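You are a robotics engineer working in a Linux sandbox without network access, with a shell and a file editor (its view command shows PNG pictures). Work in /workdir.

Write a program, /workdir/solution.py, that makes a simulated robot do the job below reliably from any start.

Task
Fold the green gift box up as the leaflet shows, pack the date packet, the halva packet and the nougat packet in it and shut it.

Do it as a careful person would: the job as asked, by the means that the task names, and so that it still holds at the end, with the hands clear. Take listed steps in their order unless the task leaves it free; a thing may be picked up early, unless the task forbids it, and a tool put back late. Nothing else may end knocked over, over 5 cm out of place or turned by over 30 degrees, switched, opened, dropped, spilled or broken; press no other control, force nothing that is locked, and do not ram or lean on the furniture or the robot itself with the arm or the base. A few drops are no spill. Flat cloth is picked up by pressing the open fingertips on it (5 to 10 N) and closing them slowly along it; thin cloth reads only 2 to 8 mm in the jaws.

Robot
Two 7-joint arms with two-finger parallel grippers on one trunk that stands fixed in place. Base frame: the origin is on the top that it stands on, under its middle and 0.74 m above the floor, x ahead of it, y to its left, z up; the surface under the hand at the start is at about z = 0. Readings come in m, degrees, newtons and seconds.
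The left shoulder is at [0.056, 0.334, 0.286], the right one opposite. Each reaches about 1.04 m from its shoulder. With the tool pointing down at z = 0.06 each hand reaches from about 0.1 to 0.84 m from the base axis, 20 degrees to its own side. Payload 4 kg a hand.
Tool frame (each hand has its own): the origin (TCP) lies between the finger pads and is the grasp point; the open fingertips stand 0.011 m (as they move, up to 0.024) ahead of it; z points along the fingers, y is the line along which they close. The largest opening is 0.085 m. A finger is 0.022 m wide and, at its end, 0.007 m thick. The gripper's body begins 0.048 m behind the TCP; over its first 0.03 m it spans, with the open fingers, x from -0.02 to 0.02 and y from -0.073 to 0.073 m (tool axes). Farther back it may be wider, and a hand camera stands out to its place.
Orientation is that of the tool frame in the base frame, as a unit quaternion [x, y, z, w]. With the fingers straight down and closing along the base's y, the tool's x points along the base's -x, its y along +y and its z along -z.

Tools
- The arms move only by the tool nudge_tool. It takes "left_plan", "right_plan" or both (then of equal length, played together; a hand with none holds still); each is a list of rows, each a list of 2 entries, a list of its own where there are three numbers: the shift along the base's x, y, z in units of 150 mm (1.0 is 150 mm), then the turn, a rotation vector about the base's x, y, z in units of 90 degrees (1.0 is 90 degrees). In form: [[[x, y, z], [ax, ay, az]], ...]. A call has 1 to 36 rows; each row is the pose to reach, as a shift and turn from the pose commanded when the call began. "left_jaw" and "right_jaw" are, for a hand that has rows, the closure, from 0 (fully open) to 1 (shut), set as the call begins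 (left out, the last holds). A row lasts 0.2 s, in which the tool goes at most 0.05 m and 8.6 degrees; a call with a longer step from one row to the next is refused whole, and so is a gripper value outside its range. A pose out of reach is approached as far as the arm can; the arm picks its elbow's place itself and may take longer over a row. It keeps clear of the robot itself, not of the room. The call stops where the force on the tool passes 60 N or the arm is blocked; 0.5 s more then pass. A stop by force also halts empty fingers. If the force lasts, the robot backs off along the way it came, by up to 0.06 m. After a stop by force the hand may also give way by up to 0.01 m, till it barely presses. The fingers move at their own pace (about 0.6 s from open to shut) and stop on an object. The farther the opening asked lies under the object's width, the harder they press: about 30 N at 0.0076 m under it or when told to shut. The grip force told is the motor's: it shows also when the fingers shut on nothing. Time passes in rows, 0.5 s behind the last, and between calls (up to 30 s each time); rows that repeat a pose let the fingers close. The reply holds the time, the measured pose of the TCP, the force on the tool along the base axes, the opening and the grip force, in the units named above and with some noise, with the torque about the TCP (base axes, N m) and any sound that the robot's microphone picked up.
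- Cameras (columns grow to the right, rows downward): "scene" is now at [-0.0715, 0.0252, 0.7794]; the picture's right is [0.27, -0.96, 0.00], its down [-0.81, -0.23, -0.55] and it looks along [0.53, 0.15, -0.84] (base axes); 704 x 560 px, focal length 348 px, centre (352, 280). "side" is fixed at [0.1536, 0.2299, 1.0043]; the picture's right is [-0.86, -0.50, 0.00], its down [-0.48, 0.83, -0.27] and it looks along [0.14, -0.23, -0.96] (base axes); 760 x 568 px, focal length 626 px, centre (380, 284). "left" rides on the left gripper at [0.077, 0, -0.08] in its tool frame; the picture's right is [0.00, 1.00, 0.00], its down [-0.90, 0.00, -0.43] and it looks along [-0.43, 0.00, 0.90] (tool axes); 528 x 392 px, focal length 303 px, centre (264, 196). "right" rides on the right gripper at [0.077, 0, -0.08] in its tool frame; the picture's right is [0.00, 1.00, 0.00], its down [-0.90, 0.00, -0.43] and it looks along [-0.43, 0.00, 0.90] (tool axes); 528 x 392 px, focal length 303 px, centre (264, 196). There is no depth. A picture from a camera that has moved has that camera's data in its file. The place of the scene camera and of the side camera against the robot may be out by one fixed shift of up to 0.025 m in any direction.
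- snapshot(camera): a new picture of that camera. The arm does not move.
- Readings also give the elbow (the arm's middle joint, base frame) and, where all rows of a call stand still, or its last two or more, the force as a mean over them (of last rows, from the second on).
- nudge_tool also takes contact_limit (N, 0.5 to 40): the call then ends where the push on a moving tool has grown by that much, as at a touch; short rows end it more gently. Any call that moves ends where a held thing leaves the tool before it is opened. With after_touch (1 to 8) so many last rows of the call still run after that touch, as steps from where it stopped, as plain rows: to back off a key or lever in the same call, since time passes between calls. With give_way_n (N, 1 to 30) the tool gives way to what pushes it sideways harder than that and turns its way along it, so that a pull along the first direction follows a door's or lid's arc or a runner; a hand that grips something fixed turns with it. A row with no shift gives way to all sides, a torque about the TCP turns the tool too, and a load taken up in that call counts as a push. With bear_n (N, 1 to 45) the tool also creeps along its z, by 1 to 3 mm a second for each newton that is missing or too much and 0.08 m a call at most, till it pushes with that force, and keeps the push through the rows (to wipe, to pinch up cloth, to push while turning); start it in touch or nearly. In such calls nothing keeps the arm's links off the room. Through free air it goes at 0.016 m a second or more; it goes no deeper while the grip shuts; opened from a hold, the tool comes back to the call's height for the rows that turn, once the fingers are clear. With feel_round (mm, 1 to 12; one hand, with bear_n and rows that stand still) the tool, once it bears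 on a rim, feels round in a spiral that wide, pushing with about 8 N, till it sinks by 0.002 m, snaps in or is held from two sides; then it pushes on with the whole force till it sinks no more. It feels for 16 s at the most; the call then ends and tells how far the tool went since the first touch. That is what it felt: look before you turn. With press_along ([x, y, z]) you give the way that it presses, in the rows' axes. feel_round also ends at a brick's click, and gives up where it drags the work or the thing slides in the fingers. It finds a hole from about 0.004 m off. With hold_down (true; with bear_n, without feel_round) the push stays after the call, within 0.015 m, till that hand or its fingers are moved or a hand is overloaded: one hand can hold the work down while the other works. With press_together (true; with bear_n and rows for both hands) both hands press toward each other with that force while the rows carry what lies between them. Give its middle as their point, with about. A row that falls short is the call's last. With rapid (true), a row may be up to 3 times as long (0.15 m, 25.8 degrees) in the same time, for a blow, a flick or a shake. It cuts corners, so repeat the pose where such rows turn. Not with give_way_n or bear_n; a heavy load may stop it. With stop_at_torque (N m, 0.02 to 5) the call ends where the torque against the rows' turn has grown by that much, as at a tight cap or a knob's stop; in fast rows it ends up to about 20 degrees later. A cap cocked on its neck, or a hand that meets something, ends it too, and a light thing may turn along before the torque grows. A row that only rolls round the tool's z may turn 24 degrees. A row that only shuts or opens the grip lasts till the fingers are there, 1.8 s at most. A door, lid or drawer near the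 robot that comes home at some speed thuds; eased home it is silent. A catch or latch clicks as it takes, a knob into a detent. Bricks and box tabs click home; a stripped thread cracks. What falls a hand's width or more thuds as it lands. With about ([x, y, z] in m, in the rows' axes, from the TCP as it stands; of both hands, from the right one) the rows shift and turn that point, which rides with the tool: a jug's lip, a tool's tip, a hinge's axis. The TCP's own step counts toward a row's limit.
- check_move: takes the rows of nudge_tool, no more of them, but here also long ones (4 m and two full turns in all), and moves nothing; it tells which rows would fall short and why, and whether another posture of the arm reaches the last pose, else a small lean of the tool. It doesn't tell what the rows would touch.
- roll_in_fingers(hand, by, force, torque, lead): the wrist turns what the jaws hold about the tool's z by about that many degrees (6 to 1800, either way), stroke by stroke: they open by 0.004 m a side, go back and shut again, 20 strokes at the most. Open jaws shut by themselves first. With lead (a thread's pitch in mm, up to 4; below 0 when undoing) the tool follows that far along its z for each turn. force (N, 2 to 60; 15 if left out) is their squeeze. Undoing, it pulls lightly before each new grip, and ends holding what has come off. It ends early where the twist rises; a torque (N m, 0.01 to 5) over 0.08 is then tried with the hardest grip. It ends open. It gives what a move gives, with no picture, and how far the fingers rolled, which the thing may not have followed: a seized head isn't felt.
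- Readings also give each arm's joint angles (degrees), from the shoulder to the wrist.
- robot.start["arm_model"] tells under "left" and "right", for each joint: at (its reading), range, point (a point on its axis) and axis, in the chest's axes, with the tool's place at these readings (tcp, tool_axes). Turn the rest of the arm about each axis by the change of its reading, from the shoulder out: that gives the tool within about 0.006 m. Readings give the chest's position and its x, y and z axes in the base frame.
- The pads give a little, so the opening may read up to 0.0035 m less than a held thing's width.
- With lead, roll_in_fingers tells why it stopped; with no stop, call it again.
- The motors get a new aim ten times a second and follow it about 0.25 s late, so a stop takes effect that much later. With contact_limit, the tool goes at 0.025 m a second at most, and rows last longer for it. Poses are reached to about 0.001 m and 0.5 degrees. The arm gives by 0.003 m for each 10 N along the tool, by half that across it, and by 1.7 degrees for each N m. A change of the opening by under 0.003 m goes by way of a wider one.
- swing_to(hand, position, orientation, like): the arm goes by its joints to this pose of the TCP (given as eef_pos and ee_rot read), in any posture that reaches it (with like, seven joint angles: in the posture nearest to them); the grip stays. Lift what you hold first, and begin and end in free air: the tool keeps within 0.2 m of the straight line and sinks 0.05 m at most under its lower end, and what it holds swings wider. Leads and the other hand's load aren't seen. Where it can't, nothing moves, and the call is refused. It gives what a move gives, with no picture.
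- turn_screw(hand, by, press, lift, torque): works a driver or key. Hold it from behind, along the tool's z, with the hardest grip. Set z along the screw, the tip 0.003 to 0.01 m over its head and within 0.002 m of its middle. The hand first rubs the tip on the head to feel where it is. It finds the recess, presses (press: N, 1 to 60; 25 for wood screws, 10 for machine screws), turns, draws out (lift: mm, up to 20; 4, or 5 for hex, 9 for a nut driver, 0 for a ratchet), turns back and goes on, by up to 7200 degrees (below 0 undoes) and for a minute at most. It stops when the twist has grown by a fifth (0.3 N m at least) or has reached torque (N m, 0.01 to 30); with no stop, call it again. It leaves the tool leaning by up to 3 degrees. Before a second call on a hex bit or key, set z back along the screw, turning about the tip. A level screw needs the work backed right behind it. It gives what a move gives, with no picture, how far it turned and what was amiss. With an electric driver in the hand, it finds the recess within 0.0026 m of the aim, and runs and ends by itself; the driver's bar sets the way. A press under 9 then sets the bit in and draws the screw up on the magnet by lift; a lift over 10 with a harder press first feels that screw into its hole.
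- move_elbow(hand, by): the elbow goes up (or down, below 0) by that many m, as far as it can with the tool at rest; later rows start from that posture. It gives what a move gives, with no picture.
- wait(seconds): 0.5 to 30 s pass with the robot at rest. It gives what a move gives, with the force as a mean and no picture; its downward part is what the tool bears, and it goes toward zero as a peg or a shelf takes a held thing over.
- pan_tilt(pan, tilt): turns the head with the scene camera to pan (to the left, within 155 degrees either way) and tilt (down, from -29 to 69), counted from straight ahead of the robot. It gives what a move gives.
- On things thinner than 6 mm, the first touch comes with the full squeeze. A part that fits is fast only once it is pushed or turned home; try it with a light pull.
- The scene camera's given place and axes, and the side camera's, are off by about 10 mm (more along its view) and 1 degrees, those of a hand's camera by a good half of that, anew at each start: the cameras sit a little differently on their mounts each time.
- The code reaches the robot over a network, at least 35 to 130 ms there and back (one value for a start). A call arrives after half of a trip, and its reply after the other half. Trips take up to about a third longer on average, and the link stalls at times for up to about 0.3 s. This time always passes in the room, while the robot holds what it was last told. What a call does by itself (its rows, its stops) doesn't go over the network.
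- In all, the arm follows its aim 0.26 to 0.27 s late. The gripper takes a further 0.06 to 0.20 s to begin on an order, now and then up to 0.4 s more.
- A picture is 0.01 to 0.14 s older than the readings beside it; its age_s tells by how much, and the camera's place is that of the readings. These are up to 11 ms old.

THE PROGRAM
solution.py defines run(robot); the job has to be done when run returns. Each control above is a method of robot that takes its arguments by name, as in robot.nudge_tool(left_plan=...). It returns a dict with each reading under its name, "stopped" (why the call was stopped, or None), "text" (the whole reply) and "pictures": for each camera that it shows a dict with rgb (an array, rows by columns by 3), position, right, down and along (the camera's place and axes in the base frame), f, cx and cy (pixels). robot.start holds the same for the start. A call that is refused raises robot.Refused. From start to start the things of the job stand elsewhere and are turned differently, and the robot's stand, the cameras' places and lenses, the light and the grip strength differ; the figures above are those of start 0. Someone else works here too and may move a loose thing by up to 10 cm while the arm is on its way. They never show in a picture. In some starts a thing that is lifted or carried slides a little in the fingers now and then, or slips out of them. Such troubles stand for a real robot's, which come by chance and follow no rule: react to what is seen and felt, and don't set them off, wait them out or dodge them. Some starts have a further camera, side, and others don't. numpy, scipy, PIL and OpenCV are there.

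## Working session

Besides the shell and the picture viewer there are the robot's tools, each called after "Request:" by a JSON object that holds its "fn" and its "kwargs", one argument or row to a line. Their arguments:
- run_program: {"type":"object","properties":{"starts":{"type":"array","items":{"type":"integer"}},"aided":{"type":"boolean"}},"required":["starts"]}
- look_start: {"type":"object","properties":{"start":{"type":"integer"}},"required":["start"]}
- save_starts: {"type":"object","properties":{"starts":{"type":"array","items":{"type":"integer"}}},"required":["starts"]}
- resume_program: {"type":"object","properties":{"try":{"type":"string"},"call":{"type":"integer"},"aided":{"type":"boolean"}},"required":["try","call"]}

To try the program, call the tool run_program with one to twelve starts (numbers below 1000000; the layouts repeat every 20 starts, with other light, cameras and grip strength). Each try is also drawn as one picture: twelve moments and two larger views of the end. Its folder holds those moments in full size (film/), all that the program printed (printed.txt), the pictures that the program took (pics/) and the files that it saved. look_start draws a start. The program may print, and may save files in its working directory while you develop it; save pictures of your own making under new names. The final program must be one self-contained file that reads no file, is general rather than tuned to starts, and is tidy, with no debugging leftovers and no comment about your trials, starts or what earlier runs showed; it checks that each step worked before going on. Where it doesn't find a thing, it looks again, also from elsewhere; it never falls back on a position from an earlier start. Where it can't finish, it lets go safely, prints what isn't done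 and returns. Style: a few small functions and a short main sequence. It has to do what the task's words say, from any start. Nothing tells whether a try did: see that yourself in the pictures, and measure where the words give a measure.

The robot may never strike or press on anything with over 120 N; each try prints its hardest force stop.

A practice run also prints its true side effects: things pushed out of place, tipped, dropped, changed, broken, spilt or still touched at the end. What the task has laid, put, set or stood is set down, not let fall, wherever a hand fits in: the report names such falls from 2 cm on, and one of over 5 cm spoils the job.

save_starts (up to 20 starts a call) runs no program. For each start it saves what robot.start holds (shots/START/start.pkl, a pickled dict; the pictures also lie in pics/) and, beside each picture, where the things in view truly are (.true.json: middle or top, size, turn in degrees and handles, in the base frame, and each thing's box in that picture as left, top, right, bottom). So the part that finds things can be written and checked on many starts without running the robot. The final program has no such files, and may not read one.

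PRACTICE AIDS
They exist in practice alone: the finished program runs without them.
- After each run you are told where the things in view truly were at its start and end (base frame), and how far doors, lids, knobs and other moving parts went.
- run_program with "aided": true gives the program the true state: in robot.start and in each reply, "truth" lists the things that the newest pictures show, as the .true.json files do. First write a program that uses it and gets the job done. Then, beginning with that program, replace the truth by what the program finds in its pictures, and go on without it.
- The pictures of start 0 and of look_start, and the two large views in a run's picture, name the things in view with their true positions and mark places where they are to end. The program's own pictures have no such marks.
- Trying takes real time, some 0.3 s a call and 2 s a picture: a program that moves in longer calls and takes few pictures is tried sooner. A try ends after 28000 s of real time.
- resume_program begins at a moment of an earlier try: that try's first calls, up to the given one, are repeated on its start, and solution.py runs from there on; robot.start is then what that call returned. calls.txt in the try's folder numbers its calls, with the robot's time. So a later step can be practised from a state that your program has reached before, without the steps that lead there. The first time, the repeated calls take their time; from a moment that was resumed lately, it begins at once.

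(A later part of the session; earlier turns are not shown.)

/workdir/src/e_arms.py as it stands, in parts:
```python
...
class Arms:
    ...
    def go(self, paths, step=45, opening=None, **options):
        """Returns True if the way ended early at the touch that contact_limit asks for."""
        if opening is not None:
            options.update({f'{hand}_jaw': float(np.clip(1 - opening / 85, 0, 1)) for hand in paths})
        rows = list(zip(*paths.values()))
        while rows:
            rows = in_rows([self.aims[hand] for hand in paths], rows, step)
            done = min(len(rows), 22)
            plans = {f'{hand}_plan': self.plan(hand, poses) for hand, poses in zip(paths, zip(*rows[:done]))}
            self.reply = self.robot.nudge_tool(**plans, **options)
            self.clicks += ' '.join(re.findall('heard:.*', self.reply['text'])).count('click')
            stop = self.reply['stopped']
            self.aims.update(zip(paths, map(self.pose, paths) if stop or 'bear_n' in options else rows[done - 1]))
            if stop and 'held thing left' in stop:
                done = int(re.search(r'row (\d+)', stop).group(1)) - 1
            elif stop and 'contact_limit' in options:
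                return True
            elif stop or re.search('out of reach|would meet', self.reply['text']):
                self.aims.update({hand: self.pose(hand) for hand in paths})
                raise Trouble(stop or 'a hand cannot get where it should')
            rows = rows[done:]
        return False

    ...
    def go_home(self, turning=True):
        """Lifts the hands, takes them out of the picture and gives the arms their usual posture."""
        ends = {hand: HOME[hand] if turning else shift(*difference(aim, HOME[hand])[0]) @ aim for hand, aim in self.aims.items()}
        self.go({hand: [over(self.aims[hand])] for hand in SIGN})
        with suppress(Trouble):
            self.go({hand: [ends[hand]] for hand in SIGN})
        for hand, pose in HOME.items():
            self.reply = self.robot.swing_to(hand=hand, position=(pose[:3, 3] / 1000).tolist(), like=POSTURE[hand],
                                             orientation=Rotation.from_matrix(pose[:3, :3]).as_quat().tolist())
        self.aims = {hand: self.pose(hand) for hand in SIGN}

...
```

View /workdir/v/a.png

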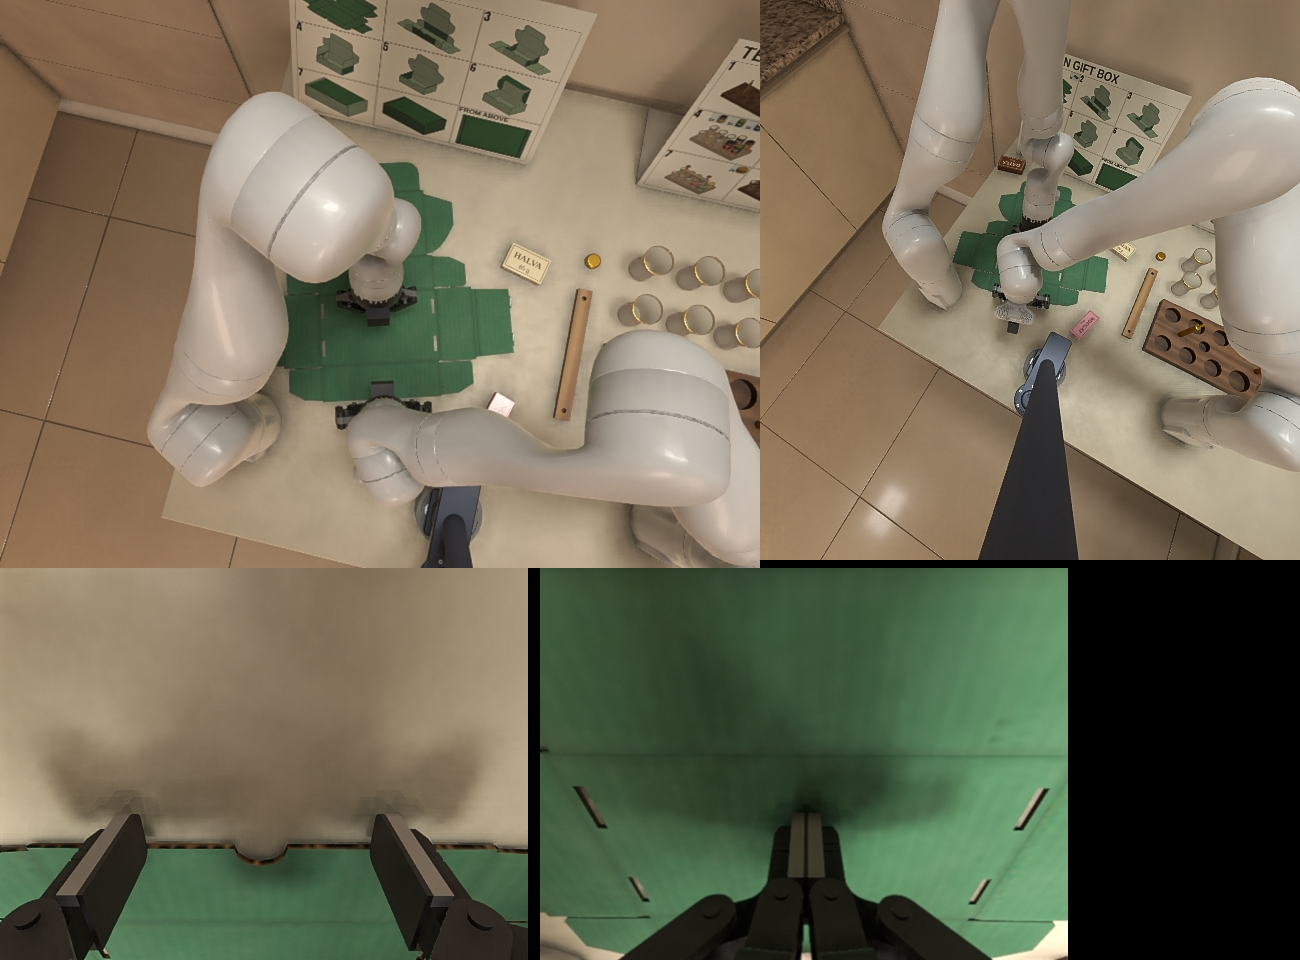

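Request:
{"fn": "run_program", "kwargs": {
  "starts": [200,201,202,203,204,205,206,207,208,209]
}}

```text
start 200: the program ran to its end; ended at 885 s after 397 calls; force stops 0; side effects: none; picture: runs/086_start200/film.png
truly, at the start (base frame, m): green gift box middle [0.296, 0.107, 0.002], turned -93.0 degrees; date packet middle [0.484, 0.315, 0.011], turned 0.0 degrees; green gift box inside top [0.3, 0.107, 0.003], turned -93.0 degrees; halva packet middle [0.55, -0.092, 0.01], turned -25.0 degrees; nougat packet middle [0.166, -0.127, 0.01], turned -169.0 degrees; green gift box left inner wall middle [0.305, 0.298, 0.002], turned to 0.0 degrees (shut 90.0, open 0.0); green gift box left wall top middle [0.304, 0.267, 0.002], turned to 0.0 degrees (shut 90.0, open 0.0); green gift box left back ear middle [0.388, 0.223, 0.002], turned to 0.0 degrees (shut 90.0, open 0.0); tea glass middle [0.42, -0.28, 0.038], turned 0.0 degrees; green gift box left outer wall middle [0.302, 0.234, 0.002], turned to -0.0 degrees (shut 90.0, open 0.0); brass thumb nut middle [0.495, -0.205, 0.007], turned 0.0 degrees; tea glass middle [0.5, -0.285, 0.038], turned 0.0 degrees; wooden handle bar middle [0.335, -0.2, 0.007], turned 0.0 degrees; green gift box left lid wing middle [0.477, 0.206, 0.002], turned to 0.0 degrees (shut 90.0, open 0.0); green gift box right lid wing middle [0.466, -0.01, 0.002], turned to 0.0 degrees (shut 90.0, open 0.0); green gift box right back ear middle [0.376, -0.018, 0.002], turned to 0.0 degrees (shut 90.0, open 0.0)
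truly, at the end (base frame, m): green gift box middle [0.345, 0.084, 0.002], turned -100.0 degrees; date packet middle [0.359, 0.138, 0.014], turned -9.0 degrees; green gift box inside top [0.349, 0.083, 0.003], turned -100.0 degrees; halva packet middle [0.339, 0.029, 0.013], turned -12.0 degrees; nougat packet middle [0.352, 0.082, 0.013], turned 170.0 degrees; tea glass middle [0.42, -0.28, 0.038], turned 0.0 degrees; wooden handle bar middle [0.335, -0.2, 0.007], turned 0.0 degrees; tea glass middle [0.422, -0.36, 0.038], turned 0.0 degrees; tea glass middle [0.5, -0.285, 0.038], turned 0.0 degrees; wooden tea carrier middle [0.29, -0.405, 0.065], turned -90.0 degrees; brass thumb nut middle [0.495, -0.205, 0.007], turned 0.0 degrees; tea glass middle [0.502, -0.365, 0.038], turned 0.0 degrees; tea glass middle [0.42, -0.44, 0.038], turned 0.0 degrees; green gift box right wall top middle [0.329, -0.01, 0.06], turned to 90.6 degrees (shut 90.0, open 0.0); green gift box right back ear middle [0.364, -0.016, 0.031], turned to 89.5 degrees (shut 90.0, open 0.0); green gift box right outer wall middle [0.328, -0.013, 0.031], turned to 89.5 degrees (shut 90.0, open 0.0)
truly, parts that move: green gift box left inner wall turns from 90 (shut) to 0 (open) degrees: 0 at the start, 0 to 100.1 on the way, 87.7 at the end; green gift box left wall top turns from 90 (shut) to 0 (open) degrees: 0 at the start, 0 to 98.2 on the way, 91.6 at the end; green gift box left back ear turns from 90 (shut) to 0 (open) degrees: 0 at the start, -53.3 to 157.6 on the way, 89.5 at the end; green gift box left outer wall turns from 90 (shut) to 0 (open) degrees: -0 at the start, -0 to 90.4 on the way, 89.5 at the end; green gift box left lid wing turns from 90 (shut) to 0 (open) degrees: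 0 at the start, -0.1 to 157.6 on the way, 92.3 at the end; green gift box right lid wing turns from 90 (shut) to 0 (open) degrees: 0 at the start, 0 to 156.5 on the way, 90.3 at the end; green gift box right back ear turns from 90 (shut) to 0 (open) degrees: 0 at the start, -53.3 to 157.9 on the way, 89.5 at the end; green gift box right inner wall turns from 90 (shut) to 0 (open) degrees: 0 at the start, 0 to 100.1 on the way, 88.7 at the end
The box is folded, packed and shut.

start 201: the program ran to its end; ended at 900 s after 411 calls; force stops 0; side effects: none; picture: runs/086_start201/film.png
truly, at the start (base frame, m): green gift box middle [0.323, 0.088, 0.002], turned -105.0 degrees; date packet middle [0.493, 0.333, 0.011], turned -161.0 degrees; green gift box inside top [0.327, 0.087, 0.003], turned -105.0 degrees; halva packet middle [0.557, -0.116, 0.01], turned 10.0 degrees; nougat packet middle [0.146, -0.096, 0.01], turned 105.0 degrees; green gift box right lid wing middle [0.465, -0.062, 0.002], turned to 0.0 degrees (shut 90.0, open 0.0); green gift box right back ear middle [0.376, -0.051, 0.002], turned to 0.0 degrees (shut 90.0, open 0.0); green gift box lid middle [0.492, 0.043, 0.002], turned to -0.0 degrees (shut 90.0, open 0.0); brass thumb nut middle [0.495, -0.205, 0.007], turned 0.0 degrees; green gift box back wall middle [0.408, 0.065, 0.002], turned to -0.0 degrees (shut 90.0, open 0.0); green gift box tuck flap middle [0.572, 0.022, 0.002], turned to -0.0 degrees (shut 90.0, open 0.0); green gift box right outer wall middle [0.29, -0.035, 0.002], turned to -0.0 degrees (shut 90.0, open 0.0); green gift box left inner wall middle [0.373, 0.273, 0.002], turned to 0.0 degrees (shut 90.0, open 0.0); wooden handle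 bar middle [0.335, -0.2, 0.007], turned 0.0 degrees; green gift box right wall top middle [0.282, -0.066, 0.002], turned to 0.0 degrees (shut 90.0, open 0.0); tea glass middle [0.42, -0.28, 0.038], turned 0.0 degrees
truly, at the end (base frame, m): green gift box middle [0.346, 0.102, 0.002], turned -107.0 degrees; date packet middle [0.366, 0.151, 0.014], turned 164.0 degrees; green gift box inside top [0.35, 0.101, 0.003], turned -107.0 degrees; halva packet middle [0.334, 0.047, 0.013], turned -18.0 degrees; nougat packet middle [0.35, 0.097, 0.013], turned 163.0 degrees; tea glass middle [0.42, -0.28, 0.038], turned 0.0 degrees; wooden handle bar middle [0.335, -0.2, 0.007], turned 0.0 degrees; tea glass middle [0.422, -0.36, 0.038], turned 0.0 degrees; tea glass middle [0.5, -0.285, 0.038], turned 0.0 degrees; wooden tea carrier middle [0.29, -0.405, 0.065], turned -90.0 degrees; brass thumb nut middle [0.495, -0.205, 0.007], turned 0.0 degrees; tea glass middle [0.502, -0.365, 0.038], turned 0.0 degrees; tea glass middle [0.42, -0.44, 0.038], turned 0.0 degrees; green gift box right wall top middle [0.318, 0.011, 0.06], turned to 90.2 degrees (shut 90.0, open 0.0); green gift box right back ear middle [0.351, 0.001, 0.031], turned to 89.5 degrees (shut 90.0, open 0.0); tea glass middle [0.5, -0.445, 0.038], turned 0.0 degrees
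truly, parts that move: green gift box right lid wing turns from 90 (shut) to 0 (open) degrees: 0 at the start, -0.9 to 155.3 on the way, 91.2 at the end; green gift box right back ear turns from 90 (shut) to 0 (open) degrees: 0 at the start, -48.9 to 157.5 on the way, 89.5 at the end; green gift box lid turns from 90 (shut) to 0 (open) degrees: -0 at the start, -72.8 to 95.8 on the way, 95.7 at the end; green gift box back wall turns from 90 (shut) to 0 (open) degrees: -0 at the start, -0 to 152 on the way, 86.5 at the end; green gift box tuck flap turns from 90 (shut) to 0 (open) degrees: -0 at the start, -0 to 112.9 on the way, 83.3 at the end; green gift box right outer wall turns from 90 (shut) to 0 (open) degrees: -0 at the start, -0 to 90.5 on the way, 89.5 at the end; green gift box left inner wall turns from 90 (shut) to 0 (open) degrees: 0 at the start, 0 to 97.9 on the way, 88.5 at the end; green gift box right wall top turns from 90 (shut) to 0 (open) degrees: 0 at the start, 0 to 98.4 on the way, 90.2 at the end
the halva packet is not in the fingers; trying again
The box is folded, packed and shut.

start 202: the program ran to its end; ended at 953 s after 418 calls; force stops 0; side effects: none; picture: runs/086_start202/film.png
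truly, at the start (base frame, m): green gift box middle [0.288, 0.086, 0.002], turned -91.0 degrees; date packet middle [0.547, 0.312, 0.011], turned 156.0 degrees; green gift box inside top [0.292, 0.086, 0.003], turned -91.0 degrees; halva packet middle [0.446, -0.104, 0.01], turned -162.0 degrees; nougat packet middle [0.091, -0.141, 0.01], turned 163.0 degrees; green gift box right lid wing middle [0.462, -0.025, 0.002], turned to 0.0 degrees (shut 90.0, open 0.0); green gift box right back ear middle [0.373, -0.037, 0.002], turned to 0.0 degrees (shut 90.0, open 0.0); brass thumb nut middle [0.495, -0.205, 0.007], turned 0.0 degrees; wooden handle bar middle [0.335, -0.2, 0.007], turned 0.0 degrees; tea glass middle [0.42, -0.28, 0.038], turned 0.0 degrees; green gift box right wall top middle [0.285, -0.074, 0.002], turned to 0.0 degrees (shut 90.0, open 0.0); green gift box lid middle [0.463, 0.083, 0.002], turned to -0.0 degrees (shut 90.0, open 0.0); tea glass middle [0.5, -0.285, 0.038], turned 0.0 degrees; green gift box right inner wall middle [0.285, -0.106, 0.002], turned to 0.0 degrees (shut 90.0, open 0.0); green gift box right outer wall middle [0.286, -0.042, 0.002], turned to -0.0 degrees (shut 90.0, open 0.0); green gift box left back ear middle [0.377, 0.206, 0.002], turned to 0.0 degrees (shut 90.0, open 0.0)
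truly, at the end (base frame, m): green gift box middle [0.315, 0.098, 0.002], turned -99.0 degrees; date packet middle [0.328, 0.152, 0.014], turned 172.0 degrees; green gift box inside top [0.319, 0.098, 0.003], turned -99.0 degrees; halva packet middle [0.309, 0.042, 0.013], turned 170.0 degrees; nougat packet middle [0.321, 0.095, 0.013], turned 170.0 degrees; tea glass middle [0.42, -0.28, 0.038], turned 0.0 degrees; wooden handle bar middle [0.335, -0.2, 0.007], turned 0.0 degrees; tea glass middle [0.422, -0.36, 0.038], turned 0.0 degrees; tea glass middle [0.5, -0.285, 0.038], turned 0.0 degrees; wooden tea carrier middle [0.29, -0.405, 0.065], turned -90.0 degrees; brass thumb nut middle [0.495, -0.205, 0.007], turned 0.0 degrees; tea glass middle [0.502, -0.365, 0.038], turned 0.0 degrees; tea glass middle [0.42, -0.44, 0.038], turned 0.0 degrees; green gift box right wall top middle [0.3, 0.004, 0.06], turned to 87.6 degrees (shut 90.0, open 0.0); green gift box right back ear middle [0.334, -0.001, 0.031], turned to 89.5 degrees (shut 90.0, open 0.0); green gift box right outer wall middle [0.299, 0.001, 0.031], turned to 89.5 degrees (shut 90.0, open 0.0)
truly, parts that move: green gift box right lid wing turns from 90 (shut) to 0 (open) degrees: 0 at the start, -0.7 to 156.3 on the way, 92.8 at the end; green gift box right back ear turns from 90 (shut) to 0 (open) degrees: 0 at the start, -45.6 to 155.5 on the way, 89.5 at the end; green gift box right wall top turns from 90 (shut) to 0 (open) degrees: 0 at the start, 0 to 98.5 on the way, 87.6 at the end; green gift box lid turns from 90 (shut) to 0 (open) degrees: -0 at the start, -72.3 to 95.9 on the way, 95.9 at the end; green gift box right inner wall turns from 90 (shut) to 0 (open) degrees: 0 at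 the start, 0 to 109.1 on the way, 91.7 at the end; green gift box right outer wall turns from 90 (shut) to 0 (open) degrees: -0 at the start, -0 to 90.5 on the way, 89.5 at the end; green gift box left back ear turns from 90 (shut) to 0 (open) degrees: 0 at the start, -45.6 to 155.8 on the way, 89.5 at the end; green gift box back wall turns from 90 (shut) to 0 (open) degrees: -0 at the start, -0 to 151.2 on the way, 86.4 at the end
The box is folded, packed and shut.

start 203: the program ran to its end; ended at 505 s after 196 calls; force stops 0; side effects: none; picture: runs/086_start203/film.png
truly, at the start (base frame, m): green gift box middle [0.285, 0.133, 0.002], turned -82.0 degrees; date packet middle [0.495, 0.336, 0.011], turned 30.0 degrees; green gift box inside top [0.289, 0.134, 0.003], turned -82.0 degrees; halva packet middle [0.447, -0.074, 0.01], turned -169.0 degrees; nougat packet middle [0.128, -0.094, 0.01], turned 32.0 degrees; green gift box right inner wall middle [0.311, -0.057, 0.002], turned to 0.0 degrees (shut 90.0, open 0.0); green gift box right wall top middle [0.307, -0.025, 0.002], turned to 0.0 degrees (shut 90.0, open 0.0); green gift box right back ear middle [0.387, 0.025, 0.002], turned to 0.0 degrees (shut 90.0, open 0.0); green gift box right outer wall middle [0.302, 0.007, 0.002], turned to -0.0 degrees (shut 90.0, open 0.0); wooden handle bar middle [0.335, -0.2, 0.007], turned 0.0 degrees; green gift box right lid wing middle [0.474, 0.049, 0.002], turned to 0.0 degrees (shut 90.0, open 0.0); green gift box left lid wing middle [0.445, 0.264, 0.002], turned to 0.0 degrees (shut 90.0, open 0.0); green gift box right front ear middle [0.216, 0.002, 0.002], turned to -0.0 degrees (shut 90.0, open 0.0); tea glass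 middle [0.42, -0.28, 0.038], turned 0.0 degrees; brass thumb nut middle [0.495, -0.205, 0.007], turned 0.0 degrees; green gift box left back ear middle [0.355, 0.265, 0.002], turned to 0.0 degrees (shut 90.0, open 0.0)
truly, at the end (base frame, m): green gift box middle [0.287, 0.137, 0.005], turned -82.0 degrees; date packet middle [0.51, 0.321, 0.011], turned 120.0 degrees; green gift box inside top [0.291, 0.137, 0.007], turned -82.0 degrees; halva packet middle [0.455, -0.118, 0.01], turned -169.0 degrees; nougat packet middle [0.128, -0.094, 0.01], turned 32.0 degrees; tea glass middle [0.42, -0.28, 0.038], turned 0.0 degrees; wooden handle bar middle [0.335, -0.2, 0.007], turned 0.0 degrees; tea glass middle [0.422, -0.36, 0.038], turned 0.0 degrees; tea glass middle [0.5, -0.285, 0.038], turned 0.0 degrees; wooden tea carrier middle [0.29, -0.405, 0.065], turned -90.0 degrees; brass thumb nut middle [0.495, -0.205, 0.007], turned 0.0 degrees; tea glass middle [0.502, -0.365, 0.038], turned 0.0 degrees; tea glass middle [0.42, -0.44, 0.038], turned 0.0 degrees; green gift box right inner wall middle [0.314, -0.053, 0.005], turned to -0.0 degrees (shut 90.0, open 0.0); green gift box left inner wall middle [0.261, 0.326, 0.005], turned to -0.0 degrees (shut 90.0, open 0.0); green gift box right wall top middle [0.309, -0.022, 0.005], turned to -0.0 degrees (shut 90.0, open 0.0)
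truly, parts that move: green gift box right inner wall turns from 90 (shut) to 0 (open) degrees: 0 at the start, 0 to 0 on the way, -0 at the end; green gift box right wall top turns from 90 (shut) to 0 (open) degrees: 0 at the start, 0 to 0 on the way, -0 at the end; green gift box right back ear turns from 90 (shut) to 0 (open) degrees: 0 at the start, 0 to 0 on the way, 0 at the end; green gift box right outer wall turns from 90 (shut) to 0 (open) degrees: -0 at the start, -0 to 0.1 on the way, 0 at the end; green gift box right lid wing turns from 90 (shut) to 0 (open) degrees: 0 at the start, 0 to 0 on the way, -0 at the end; green gift box left lid wing turns from 90 (shut) to 0 (open) degrees: 0 at the start, 0 to 0 on the way, 0 at the end; green gift box right front ear turns from 90 (shut) to 0 (open) degrees: -0 at the start, -48.2 to -0 on the way, -24 at the end; green gift box left back ear turns from 90 (shut) to 0 (open) degrees: 0 at the start, 0 to 0 on the way, 0 at the end
the halva packet is not in the fingers; trying again
Stopped: the card does not stay folded. Not done: raise the back wall, fold the left ears in, fold the right ears in, fold the right side, fold the left side, fold the left wing, fold the right wing, fold the flap, pack the date packet, pack the halva packet, pack the nougat packet, shut the lid.

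start 204: the program ran to its end; ended at 947 s after 412 calls; force stops 0; side effects: none; picture: runs/086_start204/film.png
truly, at the start (base frame, m): green gift box middle [0.302, 0.065, 0.002], turned -64.0 degrees; date packet middle [0.583, 0.28, 0.011], turned 89.0 degrees; green gift box inside top [0.306, 0.067, 0.003], turned -64.0 degrees; halva packet middle [0.471, -0.124, 0.01], turned -109.0 degrees; nougat packet middle [0.104, 0.039, 0.01], turned 99.0 degrees; green gift box left lid wing middle [0.412, 0.24, 0.002], turned to 0.0 degrees (shut 90.0, open 0.0); green gift box tuck flap middle [0.533, 0.179, 0.002], turned to -0.0 degrees (shut 90.0, open 0.0); green gift box lid middle [0.458, 0.142, 0.002], turned to -0.0 degrees (shut 90.0, open 0.0); green gift box left back ear middle [0.326, 0.212, 0.002], turned to 0.0 degrees (shut 90.0, open 0.0); green gift box right inner wall middle [0.387, -0.107, 0.002], turned to 0.0 degrees (shut 90.0, open 0.0); green gift box right wall top middle [0.372, -0.078, 0.002], turned to 0.0 degrees (shut 90.0, open 0.0); green gift box right back ear middle [0.433, -0.005, 0.002], turned to 0.0 degrees (shut 90.0, open 0.0); green gift box right outer wall middle [0.358, -0.049, 0.002], turned to -0.0 degrees (shut 90.0, open 0.0); brass thumb nut middle [0.495, -0.205, 0.007], turned 0.0 degrees; tea glass middle [0.42, -0.28, 0.038], turned 0.0 degrees; green gift box back wall middle [0.381, 0.104, 0.002], turned to -0.0 degrees (shut 90.0, open 0.0)
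truly, at the end (base frame, m): green gift box middle [0.344, 0.1, 0.002], turned -108.0 degrees; date packet middle [0.363, 0.151, 0.014], turned -17.0 degrees; green gift box inside top [0.348, 0.099, 0.003], turned -108.0 degrees; halva packet middle [0.334, 0.053, 0.013], turned -19.0 degrees; nougat packet middle [0.347, 0.096, 0.013], turned -18.0 degrees; tea glass middle [0.42, -0.28, 0.038], turned 0.0 degrees; wooden handle bar middle [0.335, -0.2, 0.007], turned 0.0 degrees; tea glass middle [0.422, -0.36, 0.038], turned 0.0 degrees; tea glass middle [0.5, -0.285, 0.038], turned 0.0 degrees; wooden tea carrier middle [0.29, -0.405, 0.065], turned -90.0 degrees; brass thumb nut middle [0.495, -0.205, 0.007], turned 0.0 degrees; tea glass middle [0.502, -0.365, 0.038], turned 0.0 degrees; tea glass middle [0.42, -0.44, 0.038], turned 0.0 degrees; green gift box right wall top middle [0.315, 0.009, 0.059], turned to 91.2 degrees (shut 90.0, open 0.0); green gift box right back ear middle [0.349, -0.002, 0.031], turned to 89.5 degrees (shut 90.0, open 0.0); green gift box right outer wall middle [0.314, 0.006, 0.031], turned to 89.5 degrees (shut 90.0, open 0.0)
truly, parts that move: green gift box left lid wing turns from 90 (shut) to 0 (open) degrees: 0 at the start, 0 to 154.8 on the way, 91.9 at the end; green gift box tuck flap turns from 90 (shut) to 0 (open) degrees: -0 at the start, -0 to 111.1 on the way, 81.8 at the end; green gift box lid turns from 90 (shut) to 0 (open) degrees: -0 at the start, -73.3 to 97.1 on the way, 97 at the end; green gift box left back ear turns from 90 (shut) to 0 (open) degrees: 0 at the start, -50.8 to 156.7 on the way, 89.5 at the end; green gift box right inner wall turns from 90 (shut) to 0 (open) degrees: 0 at the start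, 0 to 99.8 on the way, 88.1 at the end; green gift box right wall top turns from 90 (shut) to 0 (open) degrees: 0 at the start, 0 to 98.9 on the way, 91.2 at the end; green gift box right back ear turns from 90 (shut) to 0 (open) degrees: 0 at the start, -50.8 to 156.8 on the way, 89.5 at the end; green gift box right outer wall turns from 90 (shut) to 0 (open) degrees: -0 at the start, -0 to 90.5 on the way, 89.5 at the end
The box is folded, packed and shut.

start 205: the program ran to its end; ended at 894 s after 404 calls; force stops 0; side effects: none; picture: runs/086_start205/film.png
truly, at the start (base frame, m): green gift box middle [0.334, 0.067, 0.002], turned -81.0 degrees; date packet middle [0.571, 0.318, 0.011], turned -78.0 degrees; green gift box inside top [0.338, 0.068, 0.003], turned -81.0 degrees; halva packet middle [0.543, -0.116, 0.01], turned 134.0 degrees; nougat packet middle [0.171, -0.059, 0.01], turned 75.0 degrees; green gift box left lid wing middle [0.491, 0.201, 0.002], turned to 0.0 degrees (shut 90.0, open 0.0); green gift box left back ear middle [0.401, 0.2, 0.002], turned to 0.0 degrees (shut 90.0, open 0.0); tea glass middle [0.42, -0.28, 0.038], turned 0.0 degrees; brass thumb nut middle [0.495, -0.205, 0.007], turned 0.0 degrees; green gift box right inner wall middle [0.363, -0.122, 0.002], turned to 0.0 degrees (shut 90.0, open 0.0); tea glass middle [0.5, -0.285, 0.038], turned 0.0 degrees; green gift box right wall top middle [0.358, -0.091, 0.002], turned to 0.0 degrees (shut 90.0, open 0.0); green gift box right back ear middle [0.438, -0.039, 0.002], turned to 0.0 degrees (shut 90.0, open 0.0); wooden handle bar middle [0.335, -0.2, 0.007], turned 0.0 degrees; green gift box left inner wall middle [0.304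, 0.257, 0.002], turned to 0.0 degrees (shut 90.0, open 0.0); green gift box left wall top middle [0.309, 0.225, 0.002], turned to 0.0 degrees (shut 90.0, open 0.0)
truly, at the end (base frame, m): green gift box middle [0.361, 0.06, 0.002], turned -107.0 degrees; date packet middle [0.382, 0.109, 0.014], turned 163.0 degrees; green gift box inside top [0.365, 0.058, 0.003], turned -107.0 degrees; halva packet middle [0.348, 0.007, 0.013], turned -17.0 degrees; nougat packet middle [0.366, 0.055, 0.013], turned 163.0 degrees; tea glass middle [0.42, -0.28, 0.038], turned 0.0 degrees; wooden handle bar middle [0.335, -0.2, 0.007], turned 0.0 degrees; tea glass middle [0.422, -0.36, 0.038], turned 0.0 degrees; tea glass middle [0.5, -0.285, 0.038], turned 0.0 degrees; wooden tea carrier middle [0.29, -0.405, 0.065], turned -90.0 degrees; green gift box right wall top middle [0.333, -0.031, 0.059], turned to 91.1 degrees (shut 90.0, open 0.0); brass thumb nut middle [0.495, -0.205, 0.007], turned 0.0 degrees; tea glass middle [0.502, -0.365, 0.038], turned 0.0 degrees; tea glass middle [0.42, -0.44, 0.038], turned 0.0 degrees; green gift box right back ear middle [0.367, -0.042, 0.031], turned to 89.5 degrees (shut 90.0, open 0.0); green gift box right outer wall middle [0.332, -0.034, 0.031], turned to 89.5 degrees (shut 90.0, open 0.0)
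truly, parts that move: green gift box left lid wing turns from 90 (shut) to 0 (open) degrees: 0 at the start, 0 to 154.7 on the way, 91.5 at the end; green gift box left back ear turns from 90 (shut) to 0 (open) degrees: 0 at the start, -54.1 to 155.8 on the way, 89.5 at the end; green gift box right inner wall turns from 90 (shut) to 0 (open) degrees: 0 at the start, 0 to 97.7 on the way, 88.2 at the end; green gift box right wall top turns from 90 (shut) to 0 (open) degrees: 0 at the start, 0 to 98.4 on the way, 91.1 at the end; green gift box right back ear turns from 90 (shut) to 0 (open) degrees: 0 at the start, -54.1 to 157.2 on the way, 89.5 at the end; green gift box left inner wall turns from 90 (shut) to 0 (open) degrees: 0 at the start, 0 to 96.5 on the way, 88.6 at the end; green gift box left wall top turns from 90 (shut) to 0 (open) degrees: 0 at the start, 0 to 98.6 on the way, 90.7 at the end; green gift box right outer wall turns from 90 (shut) to 0 (open) degrees: -0 at the start, -0 to 90.4 on the way, 89.5 at the end
The box is folded, packed and shut.

start 206: the program ran to its end; ended at 934 s after 419 calls; force stops 0; side effects: none; picture: runs/086_start206/film.png
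truly, at the start (base frame, m): green gift box middle [0.326, 0.113, 0.002], turned -88.0 degrees; date packet middle [0.452, 0.323, 0.011], turned 161.0 degrees; green gift box inside top [0.33, 0.113, 0.003], turned -88.0 degrees; halva packet middle [0.545, -0.107, 0.01], turned 88.0 degrees; nougat packet middle [0.109, 0.021, 0.01], turned -61.0 degrees; green gift box right lid wing middle [0.505, 0.01, 0.002], turned to 0.0 degrees (shut 90.0, open 0.0); brass thumb nut middle [0.495, -0.205, 0.007], turned 0.0 degrees; green gift box right back ear middle [0.417, -0.005, 0.002], turned to 0.0 degrees (shut 90.0, open 0.0); box leaflet middle [0.71, 0.101, 0.143], turned -90.0 degrees; tea glass middle [0.5, -0.285, 0.038], turned 0.0 degrees; tea glass middle [0.42, -0.28, 0.038], turned 0.0 degrees; green gift box right inner wall middle [0.332, -0.078, 0.002], turned to 0.0 degrees (shut 90.0, open 0.0); green gift box right wall top middle [0.331, -0.047, 0.002], turned to 0.0 degrees (shut 90.0, open 0.0); green gift box lid middle [0.501, 0.118, 0.002], turned to -0.0 degrees (shut 90.0, open 0.0); green gift box tuck flap middle [0.583, 0.121, 0.002], turned to -0.0 degrees (shut 90.0, open 0.0); green gift box right outer wall middle [0.33, -0.014, 0.002], turned to -0.0 degrees (shut 90.0, open 0.0)
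truly, at the end (base frame, m): green gift box middle [0.33, 0.064, 0.002], turned -98.0 degrees; date packet middle [0.344, 0.116, 0.014], turned 173.0 degrees; green gift box inside top [0.334, 0.063, 0.003], turned -98.0 degrees; halva packet middle [0.327, 0.009, 0.013], turned 172.0 degrees; nougat packet middle [0.336, 0.06, 0.013], turned -8.0 degrees; tea glass middle [0.42, -0.28, 0.038], turned 0.0 degrees; wooden handle bar middle [0.335, -0.2, 0.007], turned 0.0 degrees; tea glass middle [0.422, -0.36, 0.038], turned 0.0 degrees; tea glass middle [0.5, -0.285, 0.038], turned 0.0 degrees; wooden tea carrier middle [0.29, -0.405, 0.065], turned -90.0 degrees; green gift box right wall top middle [0.316, -0.03, 0.06], turned to 84.6 degrees (shut 90.0, open 0.0); brass thumb nut middle [0.495, -0.205, 0.007], turned 0.0 degrees; tea glass middle [0.502, -0.365, 0.038], turned 0.0 degrees; tea glass middle [0.42, -0.44, 0.038], turned 0.0 degrees; green gift box right outer wall middle [0.315, -0.034, 0.031], turned to 89.5 degrees (shut 90.0, open 0.0); green gift box right back ear middle [0.348, -0.035, 0.029], turned to 89.5 degrees (shut 90.0, open 0.0)
truly, parts that move: green gift box right lid wing turns from 90 (shut) to 0 (open) degrees: 0 at the start, -0.1 to 155.5 on the way, 92.3 at the end; green gift box right back ear turns from 90 (shut) to 0 (open) degrees: 0 at the start, -34.4 to 155.7 on the way, 89.5 at the end; green gift box right inner wall turns from 90 (shut) to 0 (open) degrees: 0 at the start, 0 to 105.6 on the way, 94.6 at the end; green gift box right wall top turns from 90 (shut) to 0 (open) degrees: 0 at the start, 0 to 88.1 on the way, 84.6 at the end; green gift box lid turns from 90 (shut) to 0 (open) degrees: -0 at the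 start, -69.8 to 92.6 on the way, 92.5 at the end; green gift box tuck flap turns from 90 (shut) to 0 (open) degrees: -0 at the start, -0 to 113.6 on the way, 86.9 at the end; green gift box right outer wall turns from 90 (shut) to 0 (open) degrees: -0 at the start, -0 to 90.4 on the way, 89.5 at the end; green gift box left inner wall turns from 90 (shut) to 0 (open) degrees: 0 at the start, 0 to 96.6 on the way, 88.2 at the end
The box is folded, packed and shut.

start 207: the program ran to its end; ended at 951 s after 422 calls; force stops 0; side effects: none; picture: runs/086_start207/film.png
truly, at the start (base frame, m): green gift box middle [0.347, 0.102, 0.002], turned -58.0 degrees; date packet middle [0.532, 0.375, 0.011], turned 76.0 degrees; green gift box inside top [0.35, 0.104, 0.003], turned -58.0 degrees; halva packet middle [0.56, -0.041, 0.01], turned -131.0 degrees; nougat packet middle [0.099, 0.102, 0.01], turned -4.0 degrees; green gift box right wall top middle [0.431, -0.034, 0.002], turned to 0.0 degrees (shut 90.0, open 0.0); green gift box right inner wall middle [0.448, -0.061, 0.002], turned to 0.0 degrees (shut 90.0, open 0.0); green gift box right outer wall middle [0.414, -0.007, 0.002], turned to -0.0 degrees (shut 90.0, open 0.0); green gift box right back ear middle [0.484, 0.044, 0.002], turned to 0.0 degrees (shut 90.0, open 0.0); green gift box right front ear middle [0.337, -0.047, 0.002], turned to -0.0 degrees (shut 90.0, open 0.0); brass thumb nut middle [0.495, -0.155, 0.007], turned 0.0 degrees; green gift box right lid wing middle [0.553, 0.102, 0.002], turned to 0.0 degrees (shut 90.0, open 0.0); wooden handle bar middle [0.335, -0.15, 0.007], turned 0.0 degrees; green gift box back wall middle [0.422, 0.148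, 0.002], turned to -0.0 degrees (shut 90.0, open 0.0); tea glass middle [0.42, -0.23, 0.038], turned 0.0 degrees; tea glass middle [0.5, -0.235, 0.038], turned 0.0 degrees
truly, at the end (base frame, m): green gift box middle [0.299, 0.143, 0.002], turned -109.0 degrees; date packet middle [0.321, 0.195, 0.014], turned -18.0 degrees; green gift box inside top [0.303, 0.141, 0.003], turned -109.0 degrees; halva packet middle [0.286, 0.091, 0.013], turned -19.0 degrees; nougat packet middle [0.304, 0.14, 0.013], turned -19.0 degrees; tea glass middle [0.42, -0.23, 0.038], turned 0.0 degrees; tea glass middle [0.422, -0.31, 0.038], turned 0.0 degrees; wooden tea carrier middle [0.29, -0.355, 0.065], turned -90.0 degrees; wooden handle bar middle [0.335, -0.15, 0.007], turned 0.0 degrees; tea glass middle [0.42, -0.39, 0.038], turned 0.0 degrees; tea glass middle [0.5, -0.235, 0.038], turned 0.0 degrees; tea glass middle [0.502, -0.315, 0.038], turned 0.0 degrees; brass thumb nut middle [0.495, -0.155, 0.007], turned 0.0 degrees; tea glass middle [0.5, -0.395, 0.038], turned 0.0 degrees; green gift box left wall top middle [0.329, 0.233, 0.06], turned to 90.7 degrees (shut 90.0, open 0.0); green gift box left front ear middle [0.298, 0.243, 0.029], turned to 89.5 degrees (shut 90.0, open 0.0)
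truly, parts that move: green gift box right wall top turns from 90 (shut) to 0 (open) degrees: 0 at the start, 0 to 88.6 on the way, 85.8 at the end; green gift box right inner wall turns from 90 (shut) to 0 (open) degrees: 0 at the start, 0 to 103.6 on the way, 93.5 at the end; green gift box right outer wall turns from 90 (shut) to 0 (open) degrees: -0 at the start, -0 to 90.4 on the way, 89.5 at the end; green gift box right back ear turns from 90 (shut) to 0 (open) degrees: 0 at the start, -35.4 to 157.6 on the way, 89.5 at the end; green gift box right front ear turns from 90 (shut) to 0 (open) degrees: -0 at the start, -50.3 to 155.7 on the way, 89.5 at the end; green gift box right lid wing turns from 90 (shut) to 0 (open) degrees: 0 at the start, -0.2 to 156.9 on the way, 92.6 at the end; green gift box back wall turns from 90 (shut) to 0 (open) degrees: -0 at the start, -0 to 148.6 on the way, 84.6 at the end; green gift box left back ear turns from 90 (shut) to 0 (open) degrees: 0 at the start, -35.4 to 156.2 on the way, 89.5 at the end
The box is folded, packed and shut.

start 208: the program ran to its end; ended at 977 s after 430 calls; force stops 0; side effects: none; picture: runs/086_start208/film.png
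truly, at the start (base frame, m): green gift box middle [0.302, 0.12, 0.002], turned -107.0 degrees; date packet middle [0.56, 0.331, 0.011], turned 52.0 degrees; green gift box inside top [0.306, 0.119, 0.003], turned -107.0 degrees; halva packet middle [0.492, -0.132, 0.01], turned -163.0 degrees; nougat packet middle [0.304, -0.137, 0.01], turned 34.0 degrees; green gift box left inner wall middle [0.358, 0.303, 0.002], turned to 0.0 degrees (shut 90.0, open 0.0); green gift box left wall top middle [0.349, 0.273, 0.002], turned to 0.0 degrees (shut 90.0, open 0.0); green gift box left back ear middle [0.42, 0.21, 0.002], turned to 0.0 degrees (shut 90.0, open 0.0); green gift box right lid wing middle [0.438, -0.035, 0.002], turned to 0.0 degrees (shut 90.0, open 0.0); green gift box left outer wall middle [0.339, 0.242, 0.002], turned to -0.0 degrees (shut 90.0, open 0.0); green gift box left lid wing middle [0.502, 0.172, 0.002], turned to 0.0 degrees (shut 90.0, open 0.0); green gift box right back ear middle [0.349, -0.021, 0.002], turned to 0.0 degrees (shut 90.0, open 0.0); brass thumb nut middle [0.495, -0.205, 0.007], turned 0.0 degrees; green gift box lid middle [0.469, 0.068, 0.002], turned to -0.0 degrees (shut 90.0, open 0.0); tea glass middle [0.42, -0.28, 0.038], turned 0.0 degrees; green gift box tuck flap middle [0.548, 0.044, 0.002], turned to -0.0 degrees (shut 90.0, open 0.0)
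truly, at the end (base frame, m): green gift box middle [0.373, 0.033, 0.002], turned -99.0 degrees; date packet middle [0.387, 0.083, 0.014], turned -9.0 degrees; green gift box inside top [0.377, 0.032, 0.003], turned -99.0 degrees; halva packet middle [0.37, -0.026, 0.013], turned 170.0 degrees; nougat packet middle [0.378, 0.026, 0.013], turned -9.0 degrees; tea glass middle [0.42, -0.28, 0.038], turned 0.0 degrees; wooden handle bar middle [0.335, -0.2, 0.007], turned 0.0 degrees; tea glass middle [0.422, -0.36, 0.038], turned 0.0 degrees; green gift box right wall top middle [0.358, -0.061, 0.06], turned to 90.5 degrees (shut 90.0, open 0.0); tea glass middle [0.5, -0.285, 0.038], turned 0.0 degrees; wooden tea carrier middle [0.29, -0.405, 0.065], turned -90.0 degrees; green gift box right outer wall middle [0.358, -0.065, 0.031], turned to 89.5 degrees (shut 90.0, open 0.0); green gift box right back ear middle [0.393, -0.067, 0.031], turned to 89.5 degrees (shut 90.0, open 0.0); green gift box right inner wall middle [0.359, -0.058, 0.031], turned to 88.8 degrees (shut 90.0, open 0.0); green gift box right lid wing middle [0.366, -0.053, 0.036], turned to 93.1 degrees (shut 90.0, open 0.0); green gift box right front ear middle [0.326, -0.056, 0.029], turned to 89.5 degrees (shut 90.0, open 0.0)
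truly, parts that move: green gift box left inner wall turns from 90 (shut) to 0 (open) degrees: 0 at the start, 0 to 96.9 on the way, 88.1 at the end; green gift box left wall top turns from 90 (shut) to 0 (open) degrees: 0 at the start, 0 to 99.2 on the way, 91.2 at the end; green gift box left back ear turns from 90 (shut) to 0 (open) degrees: 0 at the start, -52.3 to 157.4 on the way, 89.5 at the end; green gift box right lid wing turns from 90 (shut) to 0 (open) degrees: 0 at the start, -0.2 to 156.6 on the way, 93.1 at the end; green gift box left outer wall turns from 90 (shut) to 0 (open) degrees: -0 at the start, -0 to 90.4 on the way, 89.5 at the end; green gift box left lid wing turns from 90 (shut) to 0 (open) degrees: 0 at the start, -0.1 to 155.1 on the way, 91.8 at the end; green gift box right back ear turns from 90 (shut) to 0 (open) degrees: 0 at the start, -52.3 to 155.9 on the way, 89.5 at the end; green gift box lid turns from 90 (shut) to 0 (open) degrees: -0 at the start, -73.8 to 97.1 on the way, 97 at the end
The box is folded, packed and shut.

start 209: the program ran to its end; ended at 1126 s after 496 calls; force stops 0; side effects: none; picture: runs/086_start209/film.png
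truly, at the start (base frame, m): green gift box middle [0.291, 0.194, 0.002], turned -72.0 degrees; date packet middle [0.494, 0.411, 0.011], turned 22.0 degrees; green gift box inside top [0.295, 0.196, 0.003], turned -72.0 degrees; halva packet middle [0.083, 0.083, 0.01], turned 96.0 degrees; nougat packet middle [0.276, -0.046, 0.01], turned -14.0 degrees; green gift box right back ear middle [0.411, 0.107, 0.002], turned to 0.0 degrees (shut 90.0, open 0.0); green gift box right lid wing middle [0.492, 0.147, 0.002], turned to 0.0 degrees (shut 90.0, open 0.0); green gift box right wall top middle [0.341, 0.043, 0.002], turned to 0.0 degrees (shut 90.0, open 0.0); green gift box right outer wall middle [0.331, 0.074, 0.002], turned to -0.0 degrees (shut 90.0, open 0.0); green gift box right inner wall middle [0.352, 0.013, 0.002], turned to 0.0 degrees (shut 90.0, open 0.0); green gift box back wall middle [0.374, 0.222, 0.002], turned to -0.0 degrees (shut 90.0, open 0.0); green gift box lid middle [0.456, 0.25, 0.002], turned to -0.0 degrees (shut 90.0, open 0.0); box leaflet middle [0.703, 0.195, 0.143], turned -89.0 degrees; brass thumb nut middle [0.495, -0.105, 0.007], turned 0.0 degrees; green gift box tuck flap middle [0.535, 0.276, 0.002], turned to -0.0 degrees (shut 90.0, open 0.0); green gift box right front ear middle [0.247, 0.052, 0.002], turned to -0.0 degrees (shut 90.0, open 0.0)
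truly, at the end (base frame, m): green gift box middle [0.362, 0.105, 0.002], turned -108.0 degrees; date packet middle [0.382, 0.154, 0.014], turned -17.0 degrees; green gift box inside top [0.366, 0.104, 0.003], turned -108.0 degrees; halva packet middle [0.349, 0.051, 0.013], turned 162.0 degrees; nougat packet middle [0.366, 0.1, 0.013], turned 162.0 degrees; tea glass middle [0.422, -0.26, 0.038], turned 0.0 degrees; tea glass middle [0.42, -0.18, 0.038], turned 0.0 degrees; wooden tea carrier middle [0.29, -0.305, 0.065], turned -90.0 degrees; tea glass middle [0.42, -0.34, 0.038], turned 0.0 degrees; tea glass middle [0.502, -0.265, 0.038], turned 0.0 degrees; tea glass middle [0.5, -0.185, 0.038], turned 0.0 degrees; wooden handle bar middle [0.335, -0.1, 0.007], turned 0.0 degrees; tea glass middle [0.5, -0.345, 0.038], turned 0.0 degrees; green gift box right wall top middle [0.332, 0.015, 0.06], turned to 90.8 degrees (shut 90.0, open 0.0); tea infuser middle [0.5, -0.427, 0.039], turned 0.0 degrees; brass thumb nut middle [0.495, -0.105, 0.007], turned 0.0 degrees
truly, parts that move: green gift box right back ear turns from 90 (shut) to 0 (open) degrees: 0 at the start, -52.2 to 156.9 on the way, 89.5 at the end; green gift box right lid wing turns from 90 (shut) to 0 (open) degrees: 0 at the start, -0.4 to 157.5 on the way, 93.6 at the end; green gift box right wall top turns from 90 (shut) to 0 (open) degrees: 0 at the start, 0 to 98 on the way, 90.8 at the end; green gift box right outer wall turns from 90 (shut) to 0 (open) degrees: -0 at the start, -0 to 90.5 on the way, 89.5 at the end; green gift box right inner wall turns from 90 (shut) to 0 (open) degrees: 0 at the start, 0 to 99.7 on the way, 88.5 at the end; green gift box back wall turns from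 90 (shut) to 0 (open) degrees: -0 at the start, -0 to 152.9 on the way, 84.7 at the end; green gift box lid turns from 90 (shut) to 0 (open) degrees: -0 at the start, -74.6 to 97.2 on the way, 97.2 at the end; green gift box tuck flap turns from 90 (shut) to 0 (open) degrees: -0 at the start, -0 to 113.6 on the way, 81.7 at the end
The box is folded, packed and shut.
```

```bash
cd /workdir; sed -n 28,200p runs/086_start203/calls.txt | sed 's/nudge_tool/n/; s/ s / /; s/swing_to/sw/' | tr '\n' ';'; ls runs/086_start203/pics/*.png | xargs -n1 basename | tr '\n' ' '; ls runs/086_start203/film
```

```text
28 57.6 snapshot;29 67.0 check_move;30 70.8 n;31 70.9 snapshot;32 72.2 n;33 74.2 n;34 76.0 n;35 77.3 n;36 78.1 n;37 80.1 n;38 81.9 n;39 82.7 n;40 87.0 n;41 88.4 n;42 90.2 n;43 91.4 n;44 93.6 n;45 95.1 sw;46 96.3 sw;47 96.3 snapshot;48 106.8 check_move;49 106.9 check_move;50 111.8 n;51 111.9 snapshot;52 113.2 n;53 115.1 n;54 116.7 n;55 118.5 n;56 120.1 n;57 121.9 n;58 123.3 n;59 125.7 n;60 129.1 n;61 129.9 n;62 134.3 n;63 135.1 sw;64 136.4 sw;65 136.4 snapshot;66 150.5 n;67 151.8 n;68 153.7 n;69 153.7 snapshot;70 159.8 n;71 161.0 n;72 164.4 n;73 167.4 n;74 169.2 n;75 179.8 wait;76 182.2 n;77 184.4 n;78 185.4 n;79 187.2 n;80 188.0 n;81 192.2 n;82 195.1 sw;83 196.4 sw;84 196.5 snapshot;85 197.4 snapshot;86 211.2 n;87 212.0 n;88 212.8 n;89 214.6 n;90 214.7 snapshot;91 220.1 n;92 220.9 n;93 224.7 n;94 228.3 n;95 229.6 n;96 234.6 n;97 235.8 n;98 237.5 n;99 242.7 n;100 243.6 n;101 245.8 n;102 256.4 wait;103 258.2 n;104 261.4 n;105 262.5 n;106 264.2 n;107 265.8 n;108 270.1 n;109 271.5 sw;110 272.9 sw;111 272.9 snapshot;112 273.7 snapshot;113 287.4 n;114 288.2 n;115 289.0 n;116 290.8 n;117 290.8 snapshot;118 296.1 n;119 296.9 n;120 300.7 n;121 304.3 n;122 305.6 n;123 310.7 n;124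 311.9 n;125 313.1 n;126 318.1 n;127 319.1 n;128 321.3 n;129 331.8 wait;130 333.7 n;131 336.9 n;132 337.9 n;133 339.8 n;134 341.3 n;135 345.7 n;136 347.2 sw;137 348.6 sw;138 348.6 snapshot;139 349.4 snapshot;140 363.2 n;141 364.0 n;142 364.9 n;143 366.7 n;144 366.8 snapshot;145 372.0 n;146 372.8 n;147 376.6 n;148 380.2 n;149 381.5 n;150 386.7 n;151 388.0 n;152 389.2 n;153 394.2 n;154 395.2 n;155 397.4 n;156 408.0 wait;157 409.9 n;158 412.5 n;159 413.5 n;160 415.3 n;161 416.1 n;162 420.3 n;163 421.7 sw;164 423.1 sw;165 423.2 snapshot;166 424.0 snapshot;167 437.9 n;168 438.7 n;169 439.5 n;170 441.3 n;171 441.3 snapshot;172 446.6 n;173 447.4 n;174 451.2 n;175 454.8 n;176 456.1 n;177 461.1 n;178 462.3 n;179 464.0 n;180 469.0 n;181 470.0 n;182 472.2 n;183 482.8 wait;184 484.6 n;185 487.2 n;186 488.3 n;187 489.7 n;188 490.5 n;189 494.7 n;190 496.1 sw;191 497.5 sw;192 497.6 snapshot;193 500.0 n;194 501.4 n;195 503.2 n;196 505.0 n;000_left.png 000_right.png 000_scene.png 000_side.png 007_scene.png 009_left.png 012_left.png 014_left.png 022_right.png 024_right.png 027_right.png 033_scene.png 034_scene.png 035_scene.png 039_left.png 060_scene.png 065_right.png 083_scene.png 088_scene.png 106_scene.png 107_scene.png 113_scene.png 138_scene.png 139_scene.png 145_scene.png 168_scene.png 169_scene.png 174_scene.png 197_scene.png 198_scene.png 203_scene.png 226_scene.png 00_0s.png
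01_42s.png
02_67s.png
03_88s.png
04_129s.png
05_180s.png
06_228s.png
07_288s.png
08_367s.png
09_423s.png
10_469s.png
11_505s.png
```

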